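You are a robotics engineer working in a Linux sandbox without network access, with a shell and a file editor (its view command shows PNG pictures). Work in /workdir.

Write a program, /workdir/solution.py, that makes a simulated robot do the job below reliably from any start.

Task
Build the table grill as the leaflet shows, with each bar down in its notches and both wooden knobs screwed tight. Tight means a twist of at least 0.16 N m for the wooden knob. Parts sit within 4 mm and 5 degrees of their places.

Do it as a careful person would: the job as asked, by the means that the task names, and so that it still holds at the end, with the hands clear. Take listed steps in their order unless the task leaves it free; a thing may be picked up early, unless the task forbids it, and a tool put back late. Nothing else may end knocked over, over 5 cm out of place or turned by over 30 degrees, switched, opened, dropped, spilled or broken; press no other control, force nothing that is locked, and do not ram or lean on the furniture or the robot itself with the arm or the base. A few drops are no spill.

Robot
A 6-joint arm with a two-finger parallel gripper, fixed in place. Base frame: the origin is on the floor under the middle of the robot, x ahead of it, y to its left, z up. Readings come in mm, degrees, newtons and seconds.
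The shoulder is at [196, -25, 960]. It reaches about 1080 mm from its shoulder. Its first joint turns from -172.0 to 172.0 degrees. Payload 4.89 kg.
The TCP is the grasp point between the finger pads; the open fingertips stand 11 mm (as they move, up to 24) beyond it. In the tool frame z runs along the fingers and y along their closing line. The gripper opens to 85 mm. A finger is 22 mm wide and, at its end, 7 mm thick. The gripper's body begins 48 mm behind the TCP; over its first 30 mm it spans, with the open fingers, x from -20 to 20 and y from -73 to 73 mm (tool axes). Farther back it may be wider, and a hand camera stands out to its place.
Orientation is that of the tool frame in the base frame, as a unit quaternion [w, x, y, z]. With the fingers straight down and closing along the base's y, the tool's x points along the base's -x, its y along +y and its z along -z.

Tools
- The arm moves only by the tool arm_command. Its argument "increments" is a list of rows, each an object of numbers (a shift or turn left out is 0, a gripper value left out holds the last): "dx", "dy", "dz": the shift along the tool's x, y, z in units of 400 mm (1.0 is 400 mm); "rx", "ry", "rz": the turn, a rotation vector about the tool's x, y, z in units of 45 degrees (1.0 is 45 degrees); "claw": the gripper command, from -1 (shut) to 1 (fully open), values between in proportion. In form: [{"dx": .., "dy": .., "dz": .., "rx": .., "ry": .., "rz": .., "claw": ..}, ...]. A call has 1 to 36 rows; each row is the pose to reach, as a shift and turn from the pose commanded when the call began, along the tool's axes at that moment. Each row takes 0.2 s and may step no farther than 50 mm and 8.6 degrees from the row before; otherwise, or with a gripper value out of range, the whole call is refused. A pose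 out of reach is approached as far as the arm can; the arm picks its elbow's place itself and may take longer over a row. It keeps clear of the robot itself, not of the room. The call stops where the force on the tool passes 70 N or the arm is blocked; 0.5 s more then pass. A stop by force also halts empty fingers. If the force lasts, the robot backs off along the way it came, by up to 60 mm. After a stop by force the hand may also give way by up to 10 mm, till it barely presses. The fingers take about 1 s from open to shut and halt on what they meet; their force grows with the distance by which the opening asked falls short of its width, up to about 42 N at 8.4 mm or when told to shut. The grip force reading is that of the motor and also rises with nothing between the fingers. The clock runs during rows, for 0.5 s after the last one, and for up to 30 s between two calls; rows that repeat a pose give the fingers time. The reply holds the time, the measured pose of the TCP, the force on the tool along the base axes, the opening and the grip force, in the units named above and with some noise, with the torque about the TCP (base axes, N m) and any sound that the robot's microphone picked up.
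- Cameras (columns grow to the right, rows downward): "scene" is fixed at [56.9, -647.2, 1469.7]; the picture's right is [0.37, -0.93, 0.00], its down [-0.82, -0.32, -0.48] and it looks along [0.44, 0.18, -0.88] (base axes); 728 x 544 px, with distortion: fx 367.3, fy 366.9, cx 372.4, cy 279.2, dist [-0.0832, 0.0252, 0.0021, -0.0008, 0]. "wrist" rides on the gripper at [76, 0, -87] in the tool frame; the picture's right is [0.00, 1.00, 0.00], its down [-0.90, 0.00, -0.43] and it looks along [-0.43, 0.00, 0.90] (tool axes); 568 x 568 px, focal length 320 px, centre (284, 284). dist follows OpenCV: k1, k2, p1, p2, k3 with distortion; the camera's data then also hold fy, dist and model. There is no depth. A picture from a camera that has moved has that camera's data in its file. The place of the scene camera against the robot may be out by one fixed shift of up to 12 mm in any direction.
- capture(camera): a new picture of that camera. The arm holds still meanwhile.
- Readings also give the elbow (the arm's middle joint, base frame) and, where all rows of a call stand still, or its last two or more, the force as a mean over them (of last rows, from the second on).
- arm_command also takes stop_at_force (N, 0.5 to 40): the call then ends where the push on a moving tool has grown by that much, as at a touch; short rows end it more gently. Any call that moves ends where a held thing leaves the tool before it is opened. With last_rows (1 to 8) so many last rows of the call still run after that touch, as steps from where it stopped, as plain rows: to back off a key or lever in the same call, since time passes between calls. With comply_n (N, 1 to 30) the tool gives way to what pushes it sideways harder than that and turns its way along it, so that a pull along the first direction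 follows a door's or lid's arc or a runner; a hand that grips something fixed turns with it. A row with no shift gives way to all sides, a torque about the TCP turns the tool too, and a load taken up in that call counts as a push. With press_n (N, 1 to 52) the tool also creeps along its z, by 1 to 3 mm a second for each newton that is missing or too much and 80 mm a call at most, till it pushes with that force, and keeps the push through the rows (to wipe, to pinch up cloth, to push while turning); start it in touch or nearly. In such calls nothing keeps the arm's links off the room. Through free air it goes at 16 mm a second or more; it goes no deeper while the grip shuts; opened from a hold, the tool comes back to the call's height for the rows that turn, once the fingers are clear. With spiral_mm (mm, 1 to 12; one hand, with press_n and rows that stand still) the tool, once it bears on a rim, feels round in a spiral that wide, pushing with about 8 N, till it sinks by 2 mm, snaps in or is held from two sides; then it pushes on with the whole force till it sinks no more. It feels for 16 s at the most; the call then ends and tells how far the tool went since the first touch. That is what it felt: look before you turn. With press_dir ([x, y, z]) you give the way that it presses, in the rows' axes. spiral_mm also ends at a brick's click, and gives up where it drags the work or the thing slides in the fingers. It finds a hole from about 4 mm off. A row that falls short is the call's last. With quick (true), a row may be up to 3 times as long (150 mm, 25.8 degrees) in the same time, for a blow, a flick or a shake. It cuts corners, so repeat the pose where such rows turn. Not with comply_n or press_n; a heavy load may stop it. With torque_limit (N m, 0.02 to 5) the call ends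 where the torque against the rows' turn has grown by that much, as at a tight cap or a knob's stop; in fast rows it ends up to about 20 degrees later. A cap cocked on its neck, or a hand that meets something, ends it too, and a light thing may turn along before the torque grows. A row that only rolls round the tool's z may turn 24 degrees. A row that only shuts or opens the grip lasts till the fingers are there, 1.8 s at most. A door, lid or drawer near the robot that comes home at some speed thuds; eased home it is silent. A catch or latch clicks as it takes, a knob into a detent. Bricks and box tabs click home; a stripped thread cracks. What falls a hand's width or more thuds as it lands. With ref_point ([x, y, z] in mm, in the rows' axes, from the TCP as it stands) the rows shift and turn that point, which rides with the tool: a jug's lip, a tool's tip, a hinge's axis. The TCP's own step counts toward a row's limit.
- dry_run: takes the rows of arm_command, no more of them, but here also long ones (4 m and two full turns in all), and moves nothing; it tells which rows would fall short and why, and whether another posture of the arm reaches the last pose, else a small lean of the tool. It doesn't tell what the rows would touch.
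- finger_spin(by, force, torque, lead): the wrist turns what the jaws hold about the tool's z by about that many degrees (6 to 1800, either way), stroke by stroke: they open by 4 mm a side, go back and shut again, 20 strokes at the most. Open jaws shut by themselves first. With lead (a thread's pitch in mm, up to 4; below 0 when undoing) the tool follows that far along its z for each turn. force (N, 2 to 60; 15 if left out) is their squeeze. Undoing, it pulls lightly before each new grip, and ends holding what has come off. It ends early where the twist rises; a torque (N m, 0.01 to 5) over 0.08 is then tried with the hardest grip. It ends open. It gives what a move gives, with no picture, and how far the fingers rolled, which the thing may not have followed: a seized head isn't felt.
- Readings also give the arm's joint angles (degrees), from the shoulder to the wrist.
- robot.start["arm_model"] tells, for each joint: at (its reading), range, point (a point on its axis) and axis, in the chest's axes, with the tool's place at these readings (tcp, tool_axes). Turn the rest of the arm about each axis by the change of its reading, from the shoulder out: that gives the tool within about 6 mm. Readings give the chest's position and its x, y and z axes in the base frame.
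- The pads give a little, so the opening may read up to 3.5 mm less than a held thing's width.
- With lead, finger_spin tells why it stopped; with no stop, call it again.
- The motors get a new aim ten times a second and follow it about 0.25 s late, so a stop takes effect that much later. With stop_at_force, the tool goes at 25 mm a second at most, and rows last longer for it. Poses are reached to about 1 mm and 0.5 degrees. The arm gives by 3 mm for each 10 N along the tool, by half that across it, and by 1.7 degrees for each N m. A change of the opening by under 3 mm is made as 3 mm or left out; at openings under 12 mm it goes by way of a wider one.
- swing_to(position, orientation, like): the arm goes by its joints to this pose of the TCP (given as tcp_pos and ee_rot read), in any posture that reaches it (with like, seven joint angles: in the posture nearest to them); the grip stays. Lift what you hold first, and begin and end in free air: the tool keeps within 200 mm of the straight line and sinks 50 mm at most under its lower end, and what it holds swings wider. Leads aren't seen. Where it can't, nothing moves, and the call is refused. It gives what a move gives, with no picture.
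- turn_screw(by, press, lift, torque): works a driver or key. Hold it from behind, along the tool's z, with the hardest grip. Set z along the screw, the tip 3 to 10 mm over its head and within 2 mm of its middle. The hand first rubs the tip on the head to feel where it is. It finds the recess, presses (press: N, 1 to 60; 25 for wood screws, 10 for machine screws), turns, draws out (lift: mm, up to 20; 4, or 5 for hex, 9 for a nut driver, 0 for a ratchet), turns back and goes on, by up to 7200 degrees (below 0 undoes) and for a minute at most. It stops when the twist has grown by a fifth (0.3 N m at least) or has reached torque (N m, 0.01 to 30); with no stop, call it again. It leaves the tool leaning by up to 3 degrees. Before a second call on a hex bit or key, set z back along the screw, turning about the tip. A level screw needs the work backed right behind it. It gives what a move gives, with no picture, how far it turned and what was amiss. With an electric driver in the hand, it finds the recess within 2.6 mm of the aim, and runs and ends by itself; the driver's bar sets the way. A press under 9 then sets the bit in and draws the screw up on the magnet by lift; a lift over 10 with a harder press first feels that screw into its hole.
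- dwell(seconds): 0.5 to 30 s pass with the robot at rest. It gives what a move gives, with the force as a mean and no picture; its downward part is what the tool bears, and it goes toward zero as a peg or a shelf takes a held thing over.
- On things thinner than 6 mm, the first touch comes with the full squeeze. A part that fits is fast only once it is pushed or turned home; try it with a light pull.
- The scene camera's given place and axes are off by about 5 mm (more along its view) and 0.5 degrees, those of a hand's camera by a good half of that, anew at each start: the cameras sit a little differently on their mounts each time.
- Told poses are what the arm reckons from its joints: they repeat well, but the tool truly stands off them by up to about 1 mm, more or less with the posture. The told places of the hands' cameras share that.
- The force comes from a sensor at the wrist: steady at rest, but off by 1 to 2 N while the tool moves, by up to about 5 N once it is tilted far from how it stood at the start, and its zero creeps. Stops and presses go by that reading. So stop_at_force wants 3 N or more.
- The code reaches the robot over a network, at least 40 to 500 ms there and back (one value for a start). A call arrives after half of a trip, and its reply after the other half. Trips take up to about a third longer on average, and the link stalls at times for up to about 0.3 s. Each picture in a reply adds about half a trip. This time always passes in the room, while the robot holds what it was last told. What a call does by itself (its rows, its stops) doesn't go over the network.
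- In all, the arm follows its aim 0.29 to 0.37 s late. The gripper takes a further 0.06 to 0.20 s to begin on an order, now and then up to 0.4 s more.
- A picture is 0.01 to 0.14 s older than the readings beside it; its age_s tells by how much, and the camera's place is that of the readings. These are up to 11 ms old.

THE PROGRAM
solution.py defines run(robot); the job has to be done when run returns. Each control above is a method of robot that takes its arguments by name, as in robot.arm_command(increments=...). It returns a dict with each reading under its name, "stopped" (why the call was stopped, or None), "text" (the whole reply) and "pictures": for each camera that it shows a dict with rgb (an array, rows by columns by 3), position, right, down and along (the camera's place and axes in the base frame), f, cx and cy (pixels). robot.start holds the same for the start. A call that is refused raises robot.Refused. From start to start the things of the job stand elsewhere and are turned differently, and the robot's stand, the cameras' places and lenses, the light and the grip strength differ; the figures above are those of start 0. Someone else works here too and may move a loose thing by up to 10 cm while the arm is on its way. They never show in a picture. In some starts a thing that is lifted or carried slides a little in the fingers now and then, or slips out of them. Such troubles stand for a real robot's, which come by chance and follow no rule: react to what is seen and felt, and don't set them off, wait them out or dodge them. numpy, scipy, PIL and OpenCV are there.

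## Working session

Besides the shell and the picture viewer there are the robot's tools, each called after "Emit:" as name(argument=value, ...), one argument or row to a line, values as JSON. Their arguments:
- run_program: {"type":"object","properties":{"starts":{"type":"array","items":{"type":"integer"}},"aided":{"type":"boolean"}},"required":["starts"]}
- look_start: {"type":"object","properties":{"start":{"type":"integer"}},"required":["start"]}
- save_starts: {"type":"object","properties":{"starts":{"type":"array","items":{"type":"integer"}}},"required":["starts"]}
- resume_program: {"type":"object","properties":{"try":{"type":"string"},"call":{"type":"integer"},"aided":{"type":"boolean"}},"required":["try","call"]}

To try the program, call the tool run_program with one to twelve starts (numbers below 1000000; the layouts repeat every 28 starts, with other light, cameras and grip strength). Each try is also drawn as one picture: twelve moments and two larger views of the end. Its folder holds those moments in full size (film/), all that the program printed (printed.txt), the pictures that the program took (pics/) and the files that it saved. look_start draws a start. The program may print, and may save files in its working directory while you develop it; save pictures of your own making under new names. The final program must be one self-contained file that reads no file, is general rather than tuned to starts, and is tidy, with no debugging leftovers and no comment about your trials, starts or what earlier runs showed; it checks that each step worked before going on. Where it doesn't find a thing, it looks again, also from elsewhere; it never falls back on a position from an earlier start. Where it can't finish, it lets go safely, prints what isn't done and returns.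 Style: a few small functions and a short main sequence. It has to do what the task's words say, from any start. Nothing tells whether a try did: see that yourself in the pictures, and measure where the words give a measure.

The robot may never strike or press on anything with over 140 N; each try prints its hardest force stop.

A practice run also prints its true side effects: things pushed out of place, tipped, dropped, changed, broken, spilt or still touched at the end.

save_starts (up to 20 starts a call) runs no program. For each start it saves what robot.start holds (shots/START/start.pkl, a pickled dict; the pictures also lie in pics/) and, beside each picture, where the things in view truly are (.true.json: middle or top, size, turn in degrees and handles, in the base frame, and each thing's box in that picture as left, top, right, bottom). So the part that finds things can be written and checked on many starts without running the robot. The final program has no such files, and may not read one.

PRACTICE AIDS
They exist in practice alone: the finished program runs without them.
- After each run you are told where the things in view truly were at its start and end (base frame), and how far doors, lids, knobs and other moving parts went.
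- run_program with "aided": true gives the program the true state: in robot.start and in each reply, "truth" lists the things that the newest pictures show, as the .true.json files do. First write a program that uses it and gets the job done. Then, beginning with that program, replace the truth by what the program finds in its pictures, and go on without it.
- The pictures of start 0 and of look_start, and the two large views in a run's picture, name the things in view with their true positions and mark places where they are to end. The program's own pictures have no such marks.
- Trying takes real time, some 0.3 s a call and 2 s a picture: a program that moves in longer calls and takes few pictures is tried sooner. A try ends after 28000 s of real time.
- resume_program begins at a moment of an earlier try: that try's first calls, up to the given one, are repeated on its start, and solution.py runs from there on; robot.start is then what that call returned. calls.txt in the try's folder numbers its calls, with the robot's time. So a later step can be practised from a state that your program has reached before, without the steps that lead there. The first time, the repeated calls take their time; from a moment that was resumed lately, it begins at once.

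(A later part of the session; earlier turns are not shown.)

```bash
cd /workdir && cat src/f_bench.py
```

```text
# ---------------------------------------------------------------- finding things

TABLE = 750
COUNTS = {"ash pan": 1, "coal grate": 1, "gutter": 1, "bar": 6, "comb": 2, "knob": 2, "drip cup": 1}
HOLDERS = {"bar": "rack", "comb": "stand"}
RESTS = {"knob": [frame((22.5, 0, 16), pitch=-90), frame()], "comb": [frame((0, 0, 6))], "bar": [frame((0, 0, 30))]}
ROLLS = {"knob": (90, 0), "drip cup": (0, 90), "gutter": (0, 90), "bar": (41,), "comb": (0, 35, -35, 95, -95)}
PROOF = {"bar": 0.5, "comb": 0.42, "knob": 0.42, "rack": 0.38}


class Mishap(Exception):
    """A step went wrong and is worth another try."""


class Thing:
    """Something on the table. It has a seat while it is built into the firebox, and a grip while it is held."""

    def __init__(self, name, pose):
        self.name, self.shape, self.pose = name, SHAPES[name], pose
        self.seat = self.grasp = self.grip = self.source = None
        self.views, self.missed, self.checked = [], [], False


class Bench:
    """The robot and what it knows of the table."""

    def __init__(self, robot):
        self.robot, self.arm = robot, Arm(robot)
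        self.camera = inv(self.arm.pose) @ camera_pose(robot.start["pictures"]["wrist"])
        self.mount, self.level = np.eye(4), TABLE
        self.box, self.things, self.held, self.ground = None, [], None, np.zeros((0, 2))

    def add(self, name, pose):
        self.things.append(Thing(name, pose))
        return self.things[-1]

    def loose(self, name):
        return [thing for thing in self.things if thing.name == name and thing.seat is None]

    def seated(self, seat):
        return next((thing for thing in self.things if thing.seat is seat), None)

    def others(self, *things):
        """The shapes and poses of all but the given things."""
        for thing in self.things:
            if thing.seat is not None:
                thing.pose = self.box.pose @ thing.seat
            elif thing is self.held:
                thing.pose = self.arm.pose @ thing.grip
        return [(thing.shape, thing.pose) for thing in self.things if thing not in things]

    def hiding(self, thing):
        """The shapes and poses of the things that may hide parts of this one."""
        return [(shape, T) for shape, T in self.others(thing) if shape is not SHAPES["rack"] and norm((T - thing.pose)[:2, 3]) < 300]

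    def obstacles(self, *things):
        return np.vstack([apply(T, shape.skin) for shape, T in self.others(self.held, *things)])

    def fit(self, thing, views, leeway, axes=None):
        hiding = self.hiding(thing)
        return fit(thing.shape, thing.pose, views, leeway, axes, hiding)

    def holding(self):
        reply = self.arm.reply
        return "left the tool" not in str(reply["stopped"]) and reply["opening"] > self.held.grasp.width / 2

    def rise(self):
        """Goes up to carrying height: first straight up, and gently with a load."""
        start, top = self.arm.aim, over(self.arm.aim, self.level)
        clear = drawn_in(raised(start, min(LIFT, top[2, 3] - start[2, 3])))
        if not self.arm.follow([*line(start, clear, 10 if self.held else 45), *line(clear, top)]):
            raise Mishap("the hand was stopped, or lost its load, as it rose")

    def travel(self, goal, width=None):
        """Goes to a pose at carrying height, on the robot's side of the leaflet and above all parts."""
        start, goal = self.arm.aim, drawn_in(goal)
        carried = hand(85).points if self.held is None else np.r_[hand(85).points, apply(self.held.grip, self.held.shape.points)]
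        limit = 780 if len(line(start, goal, 50, 10)) > 3 else np.inf
        for height in range(0, 200, 20):
            A, B = (drawn_in(raised(outward(T, min(limit - radius(T), 0)), height)) for T in (start, goal))
            way = swing(A, B)
            if min(apply(T, carried)[:, 2].min() for T in way) > self.level + 125:
                break
        if not self.arm.follow([*line(start, A), *way, *line(B, goal)], width):
            raise Mishap("the hand was stopped, or lost its load, on its way")

    def look(self, goal=None):
        if goal is not None:
            self.travel(goal, None if self.held else 85)
        picture = self.robot.capture(camera="wrist")["pictures"]["wrist"]
        return View(picture, self.camera, self.mount, self.arm.reply["opening"])

    def look_at(self, T, turn=0, distance=300):
        """A picture with T in its middle, taken from the robot's side or, with a turn, from round the corner."""
        spot = (*T[:2, 3], self.level + 25)
        tilt = np.clip((radius(T) - 880) / 6, 0, 25) * (turn == 0)
        return self.look(tool(spot, bearing(T) + turn, tilt) @ frame(-apply(self.camera, (0, 0, distance))))


def overlaps(shape, T, others):
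    """Whether, seen from above, the shape at T shares much of its ground with one of the others, holders aside."""
    ground = apply(T, shape.points[::3]) * (1, 1, 0)
    return any(other.hides(apply(inv(pose), ground), apply(inv(pose), (*T[:2, 3], 1e5)), 4).mean() > 0.3 for other, pose in others
               if norm(pose[:2, 3] - T[:2, 3]) < 250 and other not in (SHAPES["rack"], SHAPES["stand"]))


def find(bench, name, views, centre, reach, known, count=1):
    """The poses of up to count things of this name that the views show apart from the known ones, surest first."""
    shape, found = SHAPES[name], []
    leeway = {"firebox": (20, 20, 0, 0, 0, 6), "knob": (10, 10, 0, 0, 0, 25), "drip cup": (10, 10, 0, 0, 0, 25), "comb": (20, 20, 0, 0, 0, 4)}
    for rest in RESTS.get(name, [frame()]):
        rough = sightings(name, raised(rest, bench.level), views, centre, reach)
        rough = ((T, colour) for T, colour in rough if radius(T) < 1150 and not overlaps(shape, T, known))
        for (T, colour), turn in product(islice(rough, count + 6), (0, 180) if name == "firebox" else (0,)):
            T, edges = fit(shape, T @ frame(yaw=turn), views, leeway.get(name, (12, 12, 0, 0, 0, 4)))
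            found += [(edges + colour / 2, T)] if edges > PROOF.get(name, 0.55) else []
    poses = []
    for _, T in sorted(found, key=lambda entry: -entry[0]):
        poses += [] if overlaps(shape, T, [*known, *((shape, P) for P in poses)]) else [T]
    return poses[:count]


def note_jaws(bench, views):
    arm = bench.arm
    for view in views:
        view.pose = view.told @ bench.mount
    shift = screw(np.clip(np.median([jaws_seen(view) for view in views], 0), -2, 2))
    arm.jaws, arm.aim, arm.pose, bench.camera = arm.jaws @ shift, arm.aim @ shift, arm.pose @ shift, inv(shift) @ bench.camera


def find_firebox(bench):
    """Finds the firebox, and from all round it the table's height and the true seats of the camera and the jaws."""
    shape, rest = SHAPES["firebox"], frame((0, 0, bench.level))
    for turn in (0, -30, 30):
        ahead = frame((*SHOULDER[:2], bench.level), turn)
        views = [bench.look(ahead @ tool((560, 0, 380), 0, 20))]
        T, colour = next(iter(sightings("firebox", rest, views, apply(ahead, (800, 0, 0)), 600)), (None, 0))
        if colour > 0.4:
            views += [bench.look(frame(T[:3, 3], bearing(T)) @ tool(*pose)) for pose in (
                ((-20, -30, 270), 90, 0), ((-130, 0, 210), 0, 22), ((-20, 30, 270), -90, 0), ((-90, 110, 230), -120, -25))]
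            T = sightings("firebox", rest, views, T[:3, 3], 300)[0][0]
            rough = [fit(shape, T @ frame(yaw=yaw), views, (25, 25, 0, 0, 0, 8))[0] for yaw in (0, 180)]
            edges, T, mount = max((calibrate(shape, T, views) for T in rough), key=lambda result: result[0])
            if edges > 0.55:
                bench.box, bench.mount, bench.level = bench.add("firebox", T), mount, T[2, 3]
                return note_jaws(bench, views)
    raise Mishap("the firebox wasn't found")


def find_leaflet(bench, views):
    """Notes the leaflet if it stands behind the firebox, where it could be in the hand's way."""
    behind = frame(bench.box.pose[:3, 3], bearing(bench.box.pose))
    guesses = [behind @ frame((x, y, 0), yaw) for x, y, yaw in product((130, 190, 250), range(-180, 181, 60), (-15, 10))]
    T, edges = max((fit(SHAPES["leaflet"], T, views, (35, 35, 0, 0, 0, 14), T) for T in guesses), key=lambda result: result[1])
    if edges > 0.55:
        bench.add("leaflet", T)


def missing(bench):
    counts = {name: count - sum(thing.name == name for thing in bench.things) for name, count in COUNTS.items()}
    return {name: count for name, count in counts.items() if count}


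def sweep(bench, side):
    """Views from all over the table, with the hand turned to one side."""
    middle = frame((*SHOULDER[:2], bench.level), bearing(bench.box.pose))
    views = [bench.look(middle @ tool((480, 0, 330), 0, 15))]
    for step, out in ((-44, 780), (-34, 640), (-24, 800), (-12, 640), (0, 800), (12, 660), (22, 800), (33, 800)):
        spot = middle @ frame(yaw=step - 9 + 9 * side) @ frame((out, 0, 380), pitch=(640 - out) / 14)
        views.append(bench.look(spot @ tool((0, 0, 0), 90 * side)))
    return views


def find_holder(bench, name, views):
    """Notes the holder in which the loose parts of this name stand."""
    holder, poses = HOLDERS[name], [thing.pose for thing in bench.loose(name)]
    middle = frame((*np.mean(poses, 0)[:2, 3], bench.level), heading(name, poses[0]) - heading(name, frame()))
    thing = next(iter(bench.loose(holder)), None) or bench.add(holder, middle)
    steps = range(len(poses) - COUNTS[name], COUNTS[name] - len(poses) + 1)
    guesses = [middle @ frame((19 * k, 0, 0) if name == "bar" else (0, 19 * k, 0)) for k in steps]
    results = [fit(thing.shape, T, views, (8, 8, 0, 0, 0, 3), others=bench.hiding(thing)) for T in (thing.pose, *guesses)]
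    thing.pose = max(results, key=lambda result: result[1])[0]


def survey(bench, side):
    """Sweeps the camera over the table and notes the missing parts, their holders and the leaflet."""
    views = [view.past(bench.box.shape, bench.box.pose) for view in sweep(bench, side)]
    if not bench.loose("leaflet"):
        find_leaflet(bench, views)
    for name, count in missing(bench).items():
        for T in find(bench, name, views, bench.box.pose[:3, 3], 800, bench.others(), count):
            bench.ground = np.r_[bench.ground, apply(T, bench.add(name, T).shape.points)[:, :2]]
        if name in HOLDERS and bench.loose(name):
            find_holder(bench, name, views)


def tumbled(bench, thing, views, reach):
    """The likeliest pose of a part that may have fallen and lie any way up, or None."""
    name, shape = thing.name, thing.shape
    known = [(other, T) for other, T in bench.others(thing) if norm((T - thing.pose)[:2, 3]) < reach + 120]
    views = [view.without(known) for view in views]

    def likeliest(guesses, leeway, count, sunk):
        results = []
        for T in guesses:
            hiding = [(other, P) for other, P in known if norm((P - T)[:2, 3]) < 200]
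            T, _ = fit(shape, T, views, leeway, frame(apply(T, shape.middle), heading(name, T)), hiding)
            afloat = apply(T, shape.points)[:, 2].min() > bench.level - sunk
            results.append((evidence(T, outlines_of(shape, T, views, hiding)) if afloat else -np.inf, T))
        return sorted(results, key=lambda result: -result[0])[:count]

    rests = [raised(laid(name, angle), bench.level + height) for angle in ROLLS.get(name, (0,)) for height in (0, 35, 90)]
    seeds = [T for rest in rests for T, _ in sightings(name, rest, views, thing.pose[:3, 3], reach)[:2]]
    poses = [T for _, T in likeliest([thing.pose, *seeds], (18, 10, 20, 0, 20, 5), 3, 20)]
    if name in ROUND:
        sides = [(0, 0), (180, 0), *product((50, 90, 130), range(0, 360, 30))]
        poses = [rolled(name, frame(apply(T, shape.middle) - shape.middle), *side) for T in poses for side in sides]
    else:
        poses = [rolled(name, T, angle) for T in poses for angle in (range(0, 360, 20) if name in LONG else (0, 10, -10))]
    poses = [T for _, T in likeliest(poses, (8, 8, 8, 8, 8, 15) if name in ROUND else (8, 6, 8, 10, 4, 2), 4, 5)]
    best, T = likeliest([rolled(name, T, angle) for T in poses for angle in (0, 14, -14)], (3, 3, 3, 5, 2, 1), 1, 4)[0]
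    return T if best > 45 else None


def confirm(bench, thing, views, leeway=10):
    """Whether the views show the thing about where it was. Its pose is then put right."""
    T, edges = bench.fit(thing, views, (leeway, leeway, 0, 0, 0, 12 if thing.name in ROUND else 0.4 * leeway))
    if seen := edges > PROOF.get(thing.name, 0.55):
        thing.pose = T
    return seen


def confirm_around(bench, thing):
    """Puts right the poses of the parts like this one that lie near it, and of their holder."""
    for other in [*bench.loose(thing.name), *bench.loose(HOLDERS.get(thing.name))]:
        if other is not thing and norm((other.pose - thing.pose)[:2, 3]) < 130:
            seen = confirm(bench, other, thing.views, 12 if other.name != "stand" else 18)
            if not seen and other.name != thing.name and len(thing.views) > 1:
                find_holder(bench, thing.name, thing.views)


def sight(bench, thing):
    """Looks at a loose part from nearby, and from all round if it isn't as it was. Tells whether it was seen."""
    for _ in range(3):
        thing.views, before = [bench.look_at(thing.pose)], thing.pose
        if thing.source is None and confirm(bench, thing, thing.views):
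            confirm_around(bench, thing)
            return True
        thing.source = before
        thing.views += [bench.look_at(before, turn) for turn in (-80, 80)]
        confirm_around(bench, thing)
        if (T := tumbled(bench, thing, thing.views, 330)) is None:
            return False
        thing.pose = T
        if norm((T - before)[:2, 3]) < 70:
            thing.source = None
            return True
    return False


def seek(bench, thing):
    """Searches the whole table for a part that has gone astray. Tells whether it was seen."""
    for side in (1, -1):
        if (T := tumbled(bench, thing, sweep(bench, side), 700)) is not None:
            thing.pose = T
            if sight(bench, thing):
                return True
    return False


def in_order(bench, name):
    """The loose parts of this name: first any that has been disturbed, then the least hemmed in and nearest."""
    def rank(thing):
        gaps = [norm((other.pose - thing.pose)[:2, 3]) for other in (bench.box, *bench.loose(name))]
        return thing.source is None, thing.pose[2, 2] > 0.99, sum(gap < 43 for gap in gaps), gaps[0]
    return sorted(bench.loose(name), key=rank)


def sighted(bench, name):
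    """Yields the loose parts of this name as they are seen."""
    for side in (1, -1):
        if not bench.loose(name):
            survey(bench, side)
    yield from (thing for thing in in_order(bench, name) if sight(bench, thing) or seek(bench, thing))


def see_firebox(bench, views):
    """Updates the firebox's pose from the views, and tells whether it was about where it had been. If not, it is sought anew."""
    box, before = bench.box, bench.box.pose
    box.pose, edges = bench.fit(box, views, (4, 4, 0.3, 0, 0, 1.5))
    if edges > 0.5 and (len(views) > 1 or norm(apply(box.pose - before, box.shape.points), axis=1).max() < 3.5):
        return True
    bench.rise()
    views = [bench.look_at(box.pose, turn, 380) for turn in (-80, 0, 80)]
    box.pose = next(iter(find(bench, "firebox", views, box.pose[:3, 3], 400, [])), box.pose)
    return False
```

```bash
cd /workdir && cat src/g_hands.py src/z_main.py; cat dev/log.py; cat dev/mk.sh
```

```text
# ---------------------------------------------------------------- handling

TWIST = 0.25


def in_pads(T):
    """The share of a small move of the hand that lies in the plane of its pads."""
    return screw(unscrew(T) * (1, 0, 1, 0, 1, 0))


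def hover(bench, g, T):
    """Brings the open hand to just above T, and returns the view from there."""
    bench.travel(over(backed(T, LIFT), bench.level), g.opening)
    bench.arm.move(backed(T, LIFT))
    return bench.look()


def seize(bench, thing, g, T):
    """Comes down to the hand pose T by feel and shuts the jaws."""
    arm, P = bench.arm, aside(g, T, bench.obstacles(thing), bench.level)
    if not arm.feel(backed(T, LIFT - 5), backed(T, 16), backed(P, 12), backed(P, 5), P) and arm.pose[2, 3] > T[2, 3] + 2.5:
        raise Mishap(f"the hand met something above the {thing.name}")
    if not max(g.width - 4.5, g.width / 2) < arm.grip(0) < g.width + 2.5:
        raise Mishap(f"the jaws missed the {thing.name}")


def grab(bench, thing, g, T):
    """Shuts the jaws on a loose part, with the hand pose T put right by a last look."""
    views, leeway = [hover(bench, g, T)], (4, 4, 0.5, 0, 0, 8 if thing.name == "knob" else 2)
    thing.source, thing.missed = thing.pose, [*thing.missed, g.spot]
    if bench.fit(thing, views, leeway)[1] < 0.35:
        raise Mishap(f"the {thing.name} has moved")
    pose = bench.fit(thing, views + thing.views, leeway)[0]
    T = pose @ inv(thing.pose) @ T
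    seize(bench, thing, g, T)
    bench.held, thing.grasp, thing.source, thing.missed = thing, g, pose, []
    thing.grip = in_pads(inv(bench.arm.pose) @ T) @ inv(g.pose)


def way_out(bench, thing):
    """The shifts, up and then level, that free a part from under other things."""
    points = bench.obstacles(thing)
    gaps = thing.shape.distance(apply(inv(thing.source), points))
    points = points[(gaps > 2) & (gaps < 120)]
    for length, height, yaw in product((0, 12, 25, 40, 60), (2, 19), range(0, 360, 30)):
        shifts = [frame((0, 0, height)), frame(yaw=yaw) @ frame((length, 0, height), -yaw)]
        way = [shift @ thing.source for shift in line(*shifts, 4)]
        covered = thing.shape.hides(apply(inv(way[-1]), points), apply(inv(way[-1]), (*way[-1][:2, 3], -1e5)), 0.5).any()
        if not covered and all((thing.shape.distance(apply(inv(T), points)) > 0).all() for T in way):
            return shifts if length else []
    return []


def take(bench, thing, g, T):
    arm = bench.arm
    grab(bench, thing, g, T)
    if shifts := way_out(bench, thing):
        arm.feel(*(shift @ arm.aim for shift in shifts), force=10)
    bench.rise()
    if not bench.holding():
        raise Mishap(f"the {thing.name} didn't come up")


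def take_hold(bench, thing, g, T):
    """Shuts the jaws on the firebox or on a part of it, with the hand pose T put right by a last look."""
    before = bench.box.pose
    if not see_firebox(bench, [hover(bench, g, T)]):
        raise Mishap("the firebox has moved")
    seize(bench, thing, g, bench.box.pose @ inv(before) @ T)


def see_grip(bench, view):
    """Notes if the held part has slid in the jaws. It slides downward, as down has been for it since it was lifted."""
    thing, held = bench.held, view.tcp @ bench.held.grip
    lean = np.degrees(np.arctan2(-view.tcp[2, 0], -view.tcp[2, 2]))
    axes = view.tcp @ frame((0, 0, fingertip(thing.grasp.width) - 8), pitch=lean)
    sideways = 8 * norm(np.cross(held[2, :3], thing.source[2, :3]))
    _, kept = fit(thing.shape, held, [view], [0.5] * 6, axes)
    T, slid = fit(thing.shape, raised(held, -3), [view], (sideways, 0.3, 7, 0.3, 6, 0.3), axes)
    if slid > kept + 0.06:
        thing.grip = inv(view.tcp) @ axes @ in_pads(inv(axes) @ T @ inv(held) @ axes) @ inv(axes) @ held


def let_go(bench, width):
    arm, thing = bench.arm, bench.held
    arm.follow([aside(thing.grasp, arm.aim, bench.obstacles(), bench.level) if thing else arm.aim], width)
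    bench.held = None
    arm.follow(line(arm.aim, backed(arm.aim, LIFT), 10))


def lower(bench, seat):
    """Lowers the held part by feel. Tells whether it has come to its seat, as the hand's height or else a picture shows."""
    arm, thing = bench.arm, bench.held
    T = bench.box.pose @ seat @ inv(thing.grip)
    if thing.name == "bar":
        arm.feel(raised(T, LIFT - 4), raised(T, 6), T, force=4)
        return arm.pose[2, 3] < T[2, 3] + 5
    arm.feel(raised(T, lift_of(seat) - 4), raised(T, 14), raised(T, -9), force=4)
    for search in ({}, {"spiral_mm": 4}):
        if arm.pose[2, 3] > min(T[2, 3], (bench.box.pose @ seat @ thing.grasp.pose)[2, 3] + 1) + 3 and bench.holding():
            arm.press([arm.aim] * 10, 7, **search)
    if not 3 < arm.pose[2, 3] - T[2, 3] < 12:
        return arm.pose[2, 3] < T[2, 3] + 3
    view, hiding = bench.look(), bench.hiding(thing)
    there, kept = (fit(thing.shape, P, [view], [1] * 6, others=hiding)[1] for P in (bench.box.pose @ seat, view.tcp @ thing.grip))
    return there > kept + 0.02


def put(bench, seat):
    """Brings the held part into its seat by sight and feel, and lets go once it is all the way down."""
    arm, thing = bench.arm, bench.held
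    for _ in range(3):
        T = raised(bench.box.pose @ seat @ inv(thing.grip), lift_of(seat))
        bench.travel(over(T, bench.level))
        if not arm.move(T) or not bench.holding():
            break
        view = bench.look()
        see_grip(bench, view)
        if see_firebox(bench, [view]) and lower(bench, seat) and bench.holding():
            return let_go(bench, thing.grasp.opening)
        bench.rise()
    if not bench.holding():
        thing.source = bench.box.pose @ seat
    raise Mishap(f"the {thing.name} didn't go into its seat")


def set_down(bench, place):
    """Lowers the held part at that place till it stands on something, and lets go."""
    arm, thing = bench.arm, bench.held
    T = place @ inv(thing.grip)
    bench.travel(over(T, bench.level))
    arm.move(raised(T, LIFT))
    arm.feel(raised(T, 10), raised(T, -6))
    let_go(bench, thing.grasp.opening)
    thing.pose = thing.source = place


def free_hand(bench):
    """Empties and lifts the hand. A part that it still holds goes back to where it was taken from."""
    thing = bench.held
    if thing and not bench.holding():
        thing.pose = bench.arm.pose @ thing.grip
        thing.pose[2, 3], bench.held = thing.source[2, 3], None
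        if norm((thing.pose - thing.source)[:2, 3]) < 30:
            thing.pose = thing.source
    elif thing:
        bench.rise()
        set_down(bench, thing.source)
    elif bench.arm.width == 0:
        let_go(bench, bench.arm.reply["opening"] + 7)
    bench.rise()


def astray(bench, thing, T):
    """How far the thing at T would reach beyond the ground on which parts have been seen, and so perhaps the table's edge."""
    rim = ConvexHull(bench.ground).equations
    return (apply(T, thing.shape.points[::15])[:, :2] @ rim[:, :2].T + rim[:, 2]).max()


def free_places(bench, thing, angle):
    """Poses on the known part of the table, well in reach, where the thing, rolled by the angle, would lie clear of all else."""
    taken, rest, found = bench.obstacles(thing)[::3, :2], raised(laid(thing.name, angle), bench.level), []
    for step, out, yaw in product(range(-45, 46, 3), range(560, 861, 30), range(0, 360, 45)):
        T = frame((*SHOULDER[:2], 0), bearing(bench.box.pose) + step) @ frame((out, 0, 0), yaw) @ rest
        points, beyond = apply(T, thing.shape.points[::15])[:, :2], astray(bench, thing, T)
        if beyond < 0.3 * np.ptp(points, axis=0).min() and (room := cdist(points, taken).min()) > 15:
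            found.append((norm(T[:2, 3] - thing.pose[:2, 3]) / 10 - min(room, 70) + 2 * max(beyond, 0), T))
    return [T for _, T in sorted(found, key=lambda place: place[0])[:40]]


def free_notches(bench, bar):
    """Poses in the rack's free notches, nearest first: in the row or drawn out of it."""
    rack = bench.loose("rack")[0]
    taken = bench.obstacles(bar, rack)
    notches = sorted(product(NOTCHES, (0, 28, -28)), key=lambda at: norm(apply(rack.pose, (*at, 30)) - bar.pose[:3, 3]) + abs(at[1]))
    return [T for x, y in notches if bar.shape.distance(apply(inv(T := rack.pose @ frame((x, y, 30))), taken)).min() > 5]


def places(bench, thing):
    """Poses, best first, at which a part may be laid down for a new grasp."""
    name = thing.name
    if name == "comb":
        flat = frame((0, 0, 55), roll=-90)
        return [rack.pose @ frame(yaw=yaw) @ frame((0, 64 + 12 * (yaw % 180 > 0), 0)) @ flat
                for rack in bench.loose("rack") for yaw in range(0, 360, 90) if len(bench.loose("bar")) == COUNTS["bar"]]
    on_table = [T for angle in ROLLS.get(name, (0,)) for T in free_places(bench, thing, angle)]
    if name == "bar":
        notches = free_notches(bench, thing)
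        return [*notches, *on_table, *(raised(rolled(name, T, 180), 10) for T in notches)]
    return on_table


def detour(bench, thing, goals):
    """A way to lay the part where one of the grasps for its seat can take it or, if it lies upside down, to turn it part way.
    If need be, a long part is let go of before it is rolled all the way, and any other is taken askew."""
    name, obstacles, level = thing.name, bench.obstacles(thing), bench.level
    long, options = name in LONG, places(bench, thing) if goals else []
    for give in (0, 10, 20, 30, 38):
        starts = fresh_picks(bench, thing, obstacles, 0 if long else give)
        for place in options:
            poses = [raised(rolled(name, place, angle), give / 5) for angle in {give, -give}] if long else [place]
            way = best_way(starts, ways(name, poses, obstacles, level, starts))
            if way and (thing.pose[2, 2] < -0.8 or picks(name, place, obstacles, level, goals)):
                return way


def fresh_picks(bench, thing, obstacles, skew=0):
    """The ways to take the thing and nothing else, with those made dearer that have failed on it."""
    found = picks(thing.name, thing.pose, obstacles, bench.level, skew=skew)
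    return {g: (cost + 70 * thing.missed.count(g.spot), T) for g, (cost, T) in found.items() if not between_pads(g, T, obstacles)}


def hop(bench, bar, starts, goals):
    """Nips a bar and moves it to the next notch or out of its row, where the fingers can reach well down. Tells whether it did."""
    arm, obstacles, level = bench.arm, bench.obstacles(bar), bench.level
    for place in free_notches(bench, bar):
        shift = frame(place[:3, 3] - bar.pose[:3, 3])
        nips = {g: way for g, way in starts.items() if approach_cost(g, shift @ way[1], LIFT, obstacles, level) < np.inf}
        if norm(shift[:2, 3]) < 55 and abs(shift[2, 3]) < 3 and bar.pose[2, 2] > 0.99 and nips and picks("bar", place, obstacles, level, goals):
            grab(bench, bar, *best_way(nips, nips)[:2])
            shift = frame((*(place - bar.source)[:2, 3], 0))
            height = 19 if abs(shift[:3, 3] @ place[:3, 0]) > 5 else 9
            up = raised(arm.aim, height)
            kept = arm.follow([*line(arm.aim, up, 10), up, *line(up, shift @ up, 10), shift @ up, *line(shift @ up, raised(shift @ up, 2 - height), 10)])
            let_go(bench, bar.grasp.opening)
            bar.pose, bar.source = place, None if kept else place
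            return True
    return False


def free_slides(bench, thing):
    """Level shifts that keep a part on the table, run it into nothing and leave its middle in the open.
    Short ones come first, and those that bring it well in reach."""
    def sunk(T):
        return sum((shape.distance(apply(inv(P) @ T, thing.shape.skin[::2])) < -1).sum() for shape, P in others)

    others, shifts = [(shape, P) for shape, P in bench.others(thing) if norm((P - thing.pose)[:2, 3]) < 450], []
    allowed, rim, taken = sunk(thing.pose) + 2, max(astray(bench, thing, thing.pose), 25), bench.obstacles(thing)[:, :2]
    for yaw in range(0, 360, 15):
        for length in range(10, 200, 10):
            shift = frame(apply(frame(yaw=heading(thing.name, thing.pose) + yaw), (length, 0, 0)))
            if sunk(T := shift @ thing.pose) > allowed or astray(bench, thing, T) > rim:
                break
            if length in range(40, 200, 30) and norm(taken - apply(T, thing.shape.middle)[:2], axis=1).min() > 22:
                shifts.append((length + 2 * max(radius(T), 960), shift))
    return [shift for _, shift in sorted(shifts, key=lambda entry: entry[0])]


def haul(bench, thing):
    """Slides a flat part to where it can be grasped, with the shut fingers pressing on it. Tells whether it did."""
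    arm, obstacles, level, shape = bench.arm, bench.obstacles(thing), bench.level, thing.shape
    spots = shape.middle + np.maximum(np.ptp(shape.points, axis=0) / 2 - 14, 0) * block((-1, -0.5, 0, 0.5, 1), (-1, 0, 1), (0,))
    presses = [Grasp((x, y, level + 4 + dip(tilt)), 0, 0, bearing(thing.pose) + yaw, tilt)
               for x, y, _ in np.unique(apply(thing.pose, spots), axis=0) for yaw, tilt in ((0, 0), (90, 0), (-90, 0), (0, 42))]
    standing = apply(thing.pose, shape.points)
    standing = np.r_[obstacles, standing[standing[:, 2] > level + 14]]
    costs = {g: cost for g in presses if (cost := approach_cost(g, g.pose, LIFT, standing, level)) < np.inf}
    for shift in free_slides(bench, thing)[:30]:
        clear = [g for g in costs if all(clearance(T, 0, obstacles, level) > 1 for T in line(g.pose, shift @ g.pose, 15))]
        if clear and picks(thing.name, shift @ thing.pose, obstacles, level):
            way = shift[:2, 3] / norm(shift[:2, 3])
            ahead, beside = np.array([way, way[::-1] * (-1, 1)]) @ np.transpose([g.spot[:2] - apply(thing.pose, shape.middle)[:2] for g in clear])
            g = clear[np.argmin(5 * abs(beside) - ahead / 2 + [costs[g] for g in clear])]
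            hover(bench, g, g.pose)
            arm.feel(raised(g.pose, 25), raised(g.pose, -8))
            arm.press(line(arm.aim, shift @ arm.aim, 6), 12)
            arm.move(raised(arm.aim, 25))
            thing.pose = thing.source = shift @ thing.pose
            return True
    return False


def bring(bench, name, seat):
    """Takes the next part of this name to its seat, or, if no one firm grasp does for that, part of the way."""
    stuck = []
    for thing in sighted(bench, name):
        obstacles = bench.obstacles(thing)
        starts, goals = fresh_picks(bench, thing, obstacles), ways_to_seat(name, bench.box.pose, seat, obstacles, bench.level)
        direct, way = best_way(starts, goals), None
        if not direct or (name == "bar" and direct[0].cost >= SHALLOW):
            firm = [g for g in goals if g.cost < SHALLOW or name != "bar"]
            if name == "bar" and hop(bench, thing, starts, firm):
                return
            way = detour(bench, thing, firm)
        if way or direct:
            g, start, goal = way or direct
            take(bench, thing, g, start)
            if way:
                return set_down(bench, goal @ inv(g.pose))
            put(bench, inv(bench.box.pose) @ goal @ inv(g.pose))
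            thing.seat, thing.views = seat, [bench.look()]
            return
        if name in (*FLAT, "comb") and thing.pose[2, 3] < bench.level + 25:
            stuck.append(thing)
    if not any(haul(bench, thing) for thing in stuck):
        raise Mishap(f"no {name} could be found and grasped")


def tighten(bench, knob):
    """Screws down a knob that stands on its stud, and proves the twist."""
    arm = bench.arm
    holds = ways("knob", [bench.box.pose @ raised(knob.seat, 8)], bench.obstacles(knob), bench.level, GRASPS["knob"][:2])
    if not holds:
        raise Mishap("the knob is out of reach")
    g, T, _ = best_way(holds, holds)
    take_hold(bench, knob, g, T @ arm.jaws)
    for _ in range(5):
        arm.note(bench.robot.finger_spin(by=1080, force=20, lead=1.25, torque=TWIST), 1)
        if "torque asked for" in arm.reply["text"]:
            break
    arm.grip(0)
    free = arm.follow([arm.aim @ frame(yaw=k) for k in range(2, 40, 2)], torque_limit=TWIST)
    let_go(bench, g.opening)
    if free:
        knob.seat = None
        raise Mishap("the knob turns without getting tight")
    knob.views = [bench.look()]


def in_reach(box):
    """Whether the hand can work upright at both studs, and nearly so at the combs and the gutter."""
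    spots = [((-158, 0, 160), 0), ((158, 0, 160), 0), ((0, -97, 150), 5), ((0, 50, 170), 5)]
    return all(joints(tool(apply(box, spot), bearing(box), lean)) is not None for spot, lean in spots)


def nearer_place(bench):
    """The closest pose for the firebox that has all seats in reach and leaves room round the loose things, or None."""
    box, best, result = bench.box, np.inf, None
    others = np.vstack([apply(thing.pose, thing.shape.points[::2])[:, :2] for thing in bench.things
                        if thing is not box and thing.seat is None and thing.name != "stand"])
    for yaw, way in product(range(-24, 25, 4), range(-45, 46, 15)):
        shifts = (frame(apply(frame(yaw=bearing(box.pose) + way), (-length, 0, 0))) for length in range(0, 200, 3))
        T = next((T for shift in shifts if in_reach(outward(T := shift @ box.pose @ frame(yaw=yaw), 6))), None)
        if T is not None:
            gaps = [cdist(apply(P, box.shape.points[::4])[:, :2], others).min() for P in line(box.pose, T, 20)]
            cost = norm(T[:3, 3] - box.pose[:3, 3]) + abs(yaw) / 2 - min(gaps[-1], 35)
            if min(gaps) > 8 and cost < best:
                best, result = cost, T
    return result


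def draw_firebox(bench, goal):
    """Slides the firebox by its wall. The wall gives in the jaws, so the hand turns a little farther."""
    box, arm, g = bench.box, bench.arm, GRASPS["firebox"][0]
    options = [box.pose @ frame(yaw=yaw) @ g.pose @ frame(yaw=flip) for yaw in (0, 180) for flip in (0, 180)]
    T = min(options, key=lambda T: radius(T) + approach_cost(g, T, LIFT, bench.obstacles(), bench.level))
    take_hold(bench, box, g, T)
    grip, give = inv(arm.aim) @ box.pose, np.clip(unscrew(inv(box.pose) @ goal)[5], -3, 3)
    arm.follow(line(arm.aim, goal @ inv(grip) @ frame(yaw=-give), 4, 1.5), stop_at_force=25)
    box.pose = frame((*(arm.aim @ grip)[:2, 3], bench.level), unscrew(arm.aim @ grip)[5])
    let_go(bench, g.opening)
    bench.rise()
    box.pose, _ = bench.fit(box, [bench.look_at(box.pose)], (15, 15, 0, 0, 0, 8))


def inspect(bench, thing):
    """Checks that the part and those like it are in their seats, from more sides if in doubt. One that isn't is loose again."""
    bench.rise()
    views = [*thing.views, bench.look_at(bench.box.pose)]
    see_firebox(bench, views)
    for part in [part for part in bench.things if part.name == thing.name and part.seat is not None]:
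        for doubt in (0.035, 0.05):
            (_, there), (T, best) = (bench.fit(part, views, [leeway] * 6) for leeway in (0.7, 5))
            part.checked = there > 0.35 and (best < there + doubt or np.abs(unscrew(inv(part.pose) @ T)).max() < 2.5)
            if part.checked or len(views) > 2:
                break
            views += [bench.look_at(bench.box.pose, turn) for turn in (-80, 80)]
        if not part.checked and part.name != "knob":
            part.seat, part.source, part.pose = None, T, T if best > 0.5 else part.pose
    if not thing.checked:
        raise Mishap(f"the {thing.name} isn't in its seat")


def build_in(bench, name, seat):
    free_hand(bench)
    for _ in range(3):
        if name == "knob" and not in_reach(outward(bench.box.pose, 1)) and (goal := nearer_place(bench)) is not None:
            draw_firebox(bench, goal)
    if not bench.seated(seat):
        bring(bench, name, seat)
    if thing := bench.seated(seat):
        if name == "knob":
            bench.rise()
            tighten(bench, thing)
        inspect(bench, thing)


# ---------------------------------------------------------------- the job

def get_bearings(bench):
    find_firebox(bench)
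    for side in (1, -1):
        if missing(bench):
            survey(bench, side)


def attempt(action, bench, *details):
    try:
        action(bench, *details)
        return True
    except (Mishap, bench.robot.Refused) as trouble:
        print("Setback:", trouble)
        return False


def undone(bench):
    return [i for i, (_, seat) in enumerate(STEPS) if not (bench.seated(seat) and bench.seated(seat).checked)]


def run(robot):
    bench, tries = Bench(robot), [0] * len(STEPS)
    if attempt(get_bearings, bench) or attempt(get_bearings, bench):
        while (steps := undone(bench)) and tries[steps[0]] < 14:
            tries[steps[0]] += 1 if attempt(build_in, bench, *STEPS[steps[0]]) else 2
    attempt(free_hand, bench) or attempt(free_hand, bench)
    left = [STEPS[i][0] for i in undone(bench)]
    print("Not built in: " + ", ".join(left) if left else "The grill is built.")

# ---- dev logging
from types import SimpleNamespace
import time as _time, pickle as _pickle, json as _json
np.set_printoptions(precision=1,suppress=True,linewidth=200)
_f=open('log.txt','w',buffering=1); _S=SimpleNamespace(n=0,t=0,truth=[],depth=0,bench=None,pic=0,w=85,states={},fits=[])
_NAMES={'grill firebox':'firebox','wooden knob':'knob','fat gutter':'gutter','notched comb':'comb','grill bar':'bar'}
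def _log(*a): print(f'{_S.n:3d} {_S.t:4.0f}',*a,file=_f)
_g=open('brief.txt','w',buffering=1)
def _b(x): _g.write(x+' '); _g.flush()
def _v(v): return ','.join('%.0f'%x for x in np.round(v)+0.)
def _nm(sh): return next((k for k,v in SHAPES.items() if v is sh),'?')
def _mid(name,T): return apply(T,(0,0,11.5) if name=='bar' else SHAPES[name].middle)
def _truth(name,T):
    c=_mid(name,T); L=[t for t in _S.truth if _NAMES.get(t['name'],t['name'])==name]
    return min(L,key=lambda t:norm(c-t['centre'])) if L else None
def _true(name,T):
    t=_truth(name,T); return f"true{np.array(t['centre'])-_mid(name,T)} tilt{t['tilt']}" if t else ''
class _R:
    def __init__(s,r): s.r=r; s.start=r.start; s.Refused=r.Refused
    def __getattr__(s,k):
        fn=getattr(s.r,k)
        def call(**a):
            r=fn(**a); _S.n+=1; _S.t=r.get('time',_S.t)
            if k=='capture':
                _S.truth=r.get('truth',[]); B=_S.bench
                if B: _S.states[_S.n]=dict(jaws=B.arm.jaws,width=B.arm.reply['opening'],box=None if B.box is None else B.box.pose,things=[(t.name,t.pose.copy(),t.seat,t.grip if t is B.held else None) for t in B.things],mount=B.mount,camera=B.camera,level=B.level,truth=_S.truth,at=r['pictures']['wrist']['position']); _pickle.dump(_S.states,open('states.pkl','wb'))
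            else:
                extra={x:v for x,v in a.items() if x not in('increments','press_dir','force','lead')}
                odd=[l for l in r['text'].split('\n') if any(w in l for w in('sound','reach','heard'))]
                if extra or r['stopped'] or odd or (k=='arm_command' and len(a['increments'])==2 and abs(r['opening']-_S.w)>1): _log('   ',k[:6],*(f'{x[:6]}={v}' for x,v in extra.items()),np.array(r['tcp_pos']),'F',np.array(r['wrist_force']),'Mz',r['moment'][2],'w',r['opening'],(r['stopped'] or '')[11:40],*[o[:200] for o in odd],*[x[-22:] for x in r['text'].split('\n') if 'first touch' in x])
                if 'spiral_mm' in a: _b('SP'+''.join(x.split(':')[1].replace(' ','') for x in r['text'].split('\n') if 'first touch' in x))
                if 'torque_limit' in a: _b(f"Mz{r['moment'][2]}")
                if odd: _b(f'[{_S.n} '+odd[0][:60]+']')
                if r['stopped'] and (not extra or 'left the' in r['stopped']): _b(f'[{_S.n} '+r['stopped'][8:45]+' '+_v(r['tcp_pos'])+']')
            _S.w=r.get('opening',_S.w)
            return r
        return call
_fit=fit
def fit(shape,T,views,leeway,axes=None,others=()):
    P,e=_fit(shape,T,views,leeway,axes,others)
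    if not _S.depth:
        A=frame(apply(T,shape.middle)) if axes is None else axes; d=unscrew(inv(A)@P@inv(T)@A)
        _log('  fit',_nm(shape),len(views),leeway[0],f'{e:.2f}',d,'hand' if axes is not None else '',_true(_nm(shape),P)); _S.fits.append((e,d))
    return P,e
def _wrap(name,quiet=False,show=None,before=None):
    fn=globals()[name]
    def w(*a,**k):
        if before: before(*a)
        if not show: _log(name,*[x if isinstance(x,str) else getattr(x,'name','') for x in a[1:]])
        _S.depth+=quiet; t=_time.process_time()
        try: r=fn(*a,**k)
        except Mishap as m:
            if not getattr(m,'told',0): m.told=1; _b(f'!!{_S.n} {m}'); _log('!! MISHAP',name,m)
            raise
        finally: _S.depth-=quiet
        if show and not _S.depth: _log(name,show(r,*a),f'cpu{_time.process_time()-t:.0f}')
        return r
    globals()[name]=w
_lean=lambda T:'%.0f'%np.degrees(np.arccos(-T[2,2]*.99999))
_tag=lambda x:(lambda *a:_b(x))
_wrap('find',True,lambda r,b,n,*a:n+' '+' '.join(_true(n,T) for T in r))
_wrap('find_firebox',True,lambda r,b:_true('firebox',b.box.pose)+f' level {b.level:.1f}')
_wrap('tumbled',True,lambda r,b,t,v,*a:(lambda x:_b("TUM"+x[4:]) or x)('none' if r is None else ",".join(_true(t.name,r).split()).replace("[,","[").replace(",]","]")+'/%.0f'%np.degrees(np.arccos(r[2,2]*.9999))))
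_wrap('sight',False,lambda r,b,t:(r or _b('unseen'),f'{t.name} {r} '+_true(t.name,t.pose))[1])
_wrap('survey',True,lambda r,b,*a:(missing(b) and _b(str(missing(b))) or '')+' '.join(t.name[:4]+str(t.pose[:2,3].round().astype(int)) for t in b.things),_tag('SURVEY'))
_wrap('detour',False,lambda r,b,t,g:f'{t.name} goals {len(g)} found {bool(r)}',_tag('DETOUR'))
_wrap('hop',False,lambda r,*a:_b('HOP'*r) or str(r)); _wrap('haul',before=_tag('HAUL')); _wrap('seek',before=_tag('SEEK')); _wrap('find_holder',True,lambda r,b,n,v:str(b.loose(HOLDERS[n])[0].pose[:2,3]))
_wrap('take',before=lambda b,t,g,T:(g.cost>=40 and _b(f'COST{g.cost:.0f}')) or _log(f'  grasp {GRASPS[t.name].index(g)} w{g.width} lean {_lean(T)} slant {np.degrees(np.arcsin(T[2,1])):.0f} q6 {joints(T,180)[5]:.0f}'))
_wrap('build_in',before=lambda b,n,s:_b(f'\n{_S.n} {n.split()[-1]}:'))
_wrap('set_down',before=_tag('SETDOWN'))
for _n in ('put','tighten','inspect'): _wrap(_n)
_th=take_hold
def take_hold(b,n,g,T):
    if n.name=='firebox': _b('DRAG')
    return _th(b,n,g,T)
_in=inspect
def inspect(b,t):
    _S.fits=[]
    try: _in(b,t)
    finally:
        F=_S.fits
        if F and F[0][0]<.55: _b(f'B{F[0][0]*100:.0f}')
        for (a,_),(c,d) in zip(F[1::2],F[2::2]):
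            if a<.48 or c>a+.04: _b(f'V{a*100:.0f}/{c*100:.0f}({_v(d)})')
_sg=see_grip
def see_grip(bench,view):
    th=bench.held; N=view.tcp@inv(th.grasp.pose); t=_truth(th.name,N)
    if t:
        d=(np.array(t['centre'])-_mid(th.name,N))@view.tcp[:3,:3]; dt=t['tilt']-np.degrees(np.arccos(N[2,2]*.99999)); _log('  in hand true',d,round(dt))
        if norm(d)>3 or abs(dt)>2: _b(f'T({_v(d)};{dt:.0f})')
    g0=th.grip; _S.fits=[]; _sg(bench,view); (a,_),(c,d)=_S.fits[0],_S.fits[-1]
    if th.grip is not g0 or c>a+.04: _b(('SLID' if th.grip is not g0 else 'H')+f'{a*100:.0f}/{c*100:.0f}({_v(d)})')
_lo=lower
def lower(bench,seat):
    _S.fits=[]; r=_lo(bench,seat)
    if _S.fits: _b('SITS%.0f/%.0f'%(_S.fits[0][0]*100,_S.fits[1][0]*100))
    return r
_lg=let_go
def let_go(bench,w):
    if bench.held:
        z=(inv(bench.box.pose)@bench.arm.pose@bench.held.grip)[2,3]; _log('  let go at z',round(z,1)); _b(f'z{z:.1f}')
    return _lg(bench,w)
_init=Bench.__init__
def _i(s,r): _init(s,r); _S.bench=s
Bench.__init__=_i
_run=run
def run(robot):
    try: _run(_R(robot))
    except SystemExit: print('aborted')
    finally: _b(f'\nEND {_S.n} t{_S.t:.0f} cpu{_time.process_time():.0f}\n'); _log('END cpu',round(_time.process_time()))
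_at=attempt; _S.lost=0
def attempt(action,bench,*d):
    n=_S.n; ok=_at(action,bench,*d)
    _S.lost=_S.lost+1 if not ok and open('brief.txt').read().endswith('grasped ') else 0
    if _S.lost>=2: _b('ABORT'); raise SystemExit
    return ok
cd /workdir; cat src/*.py dev/log.py > solution.py; cd /tmp && python3 -c "import sys; sys.path.insert(0,'/workdir'); import solution"
```

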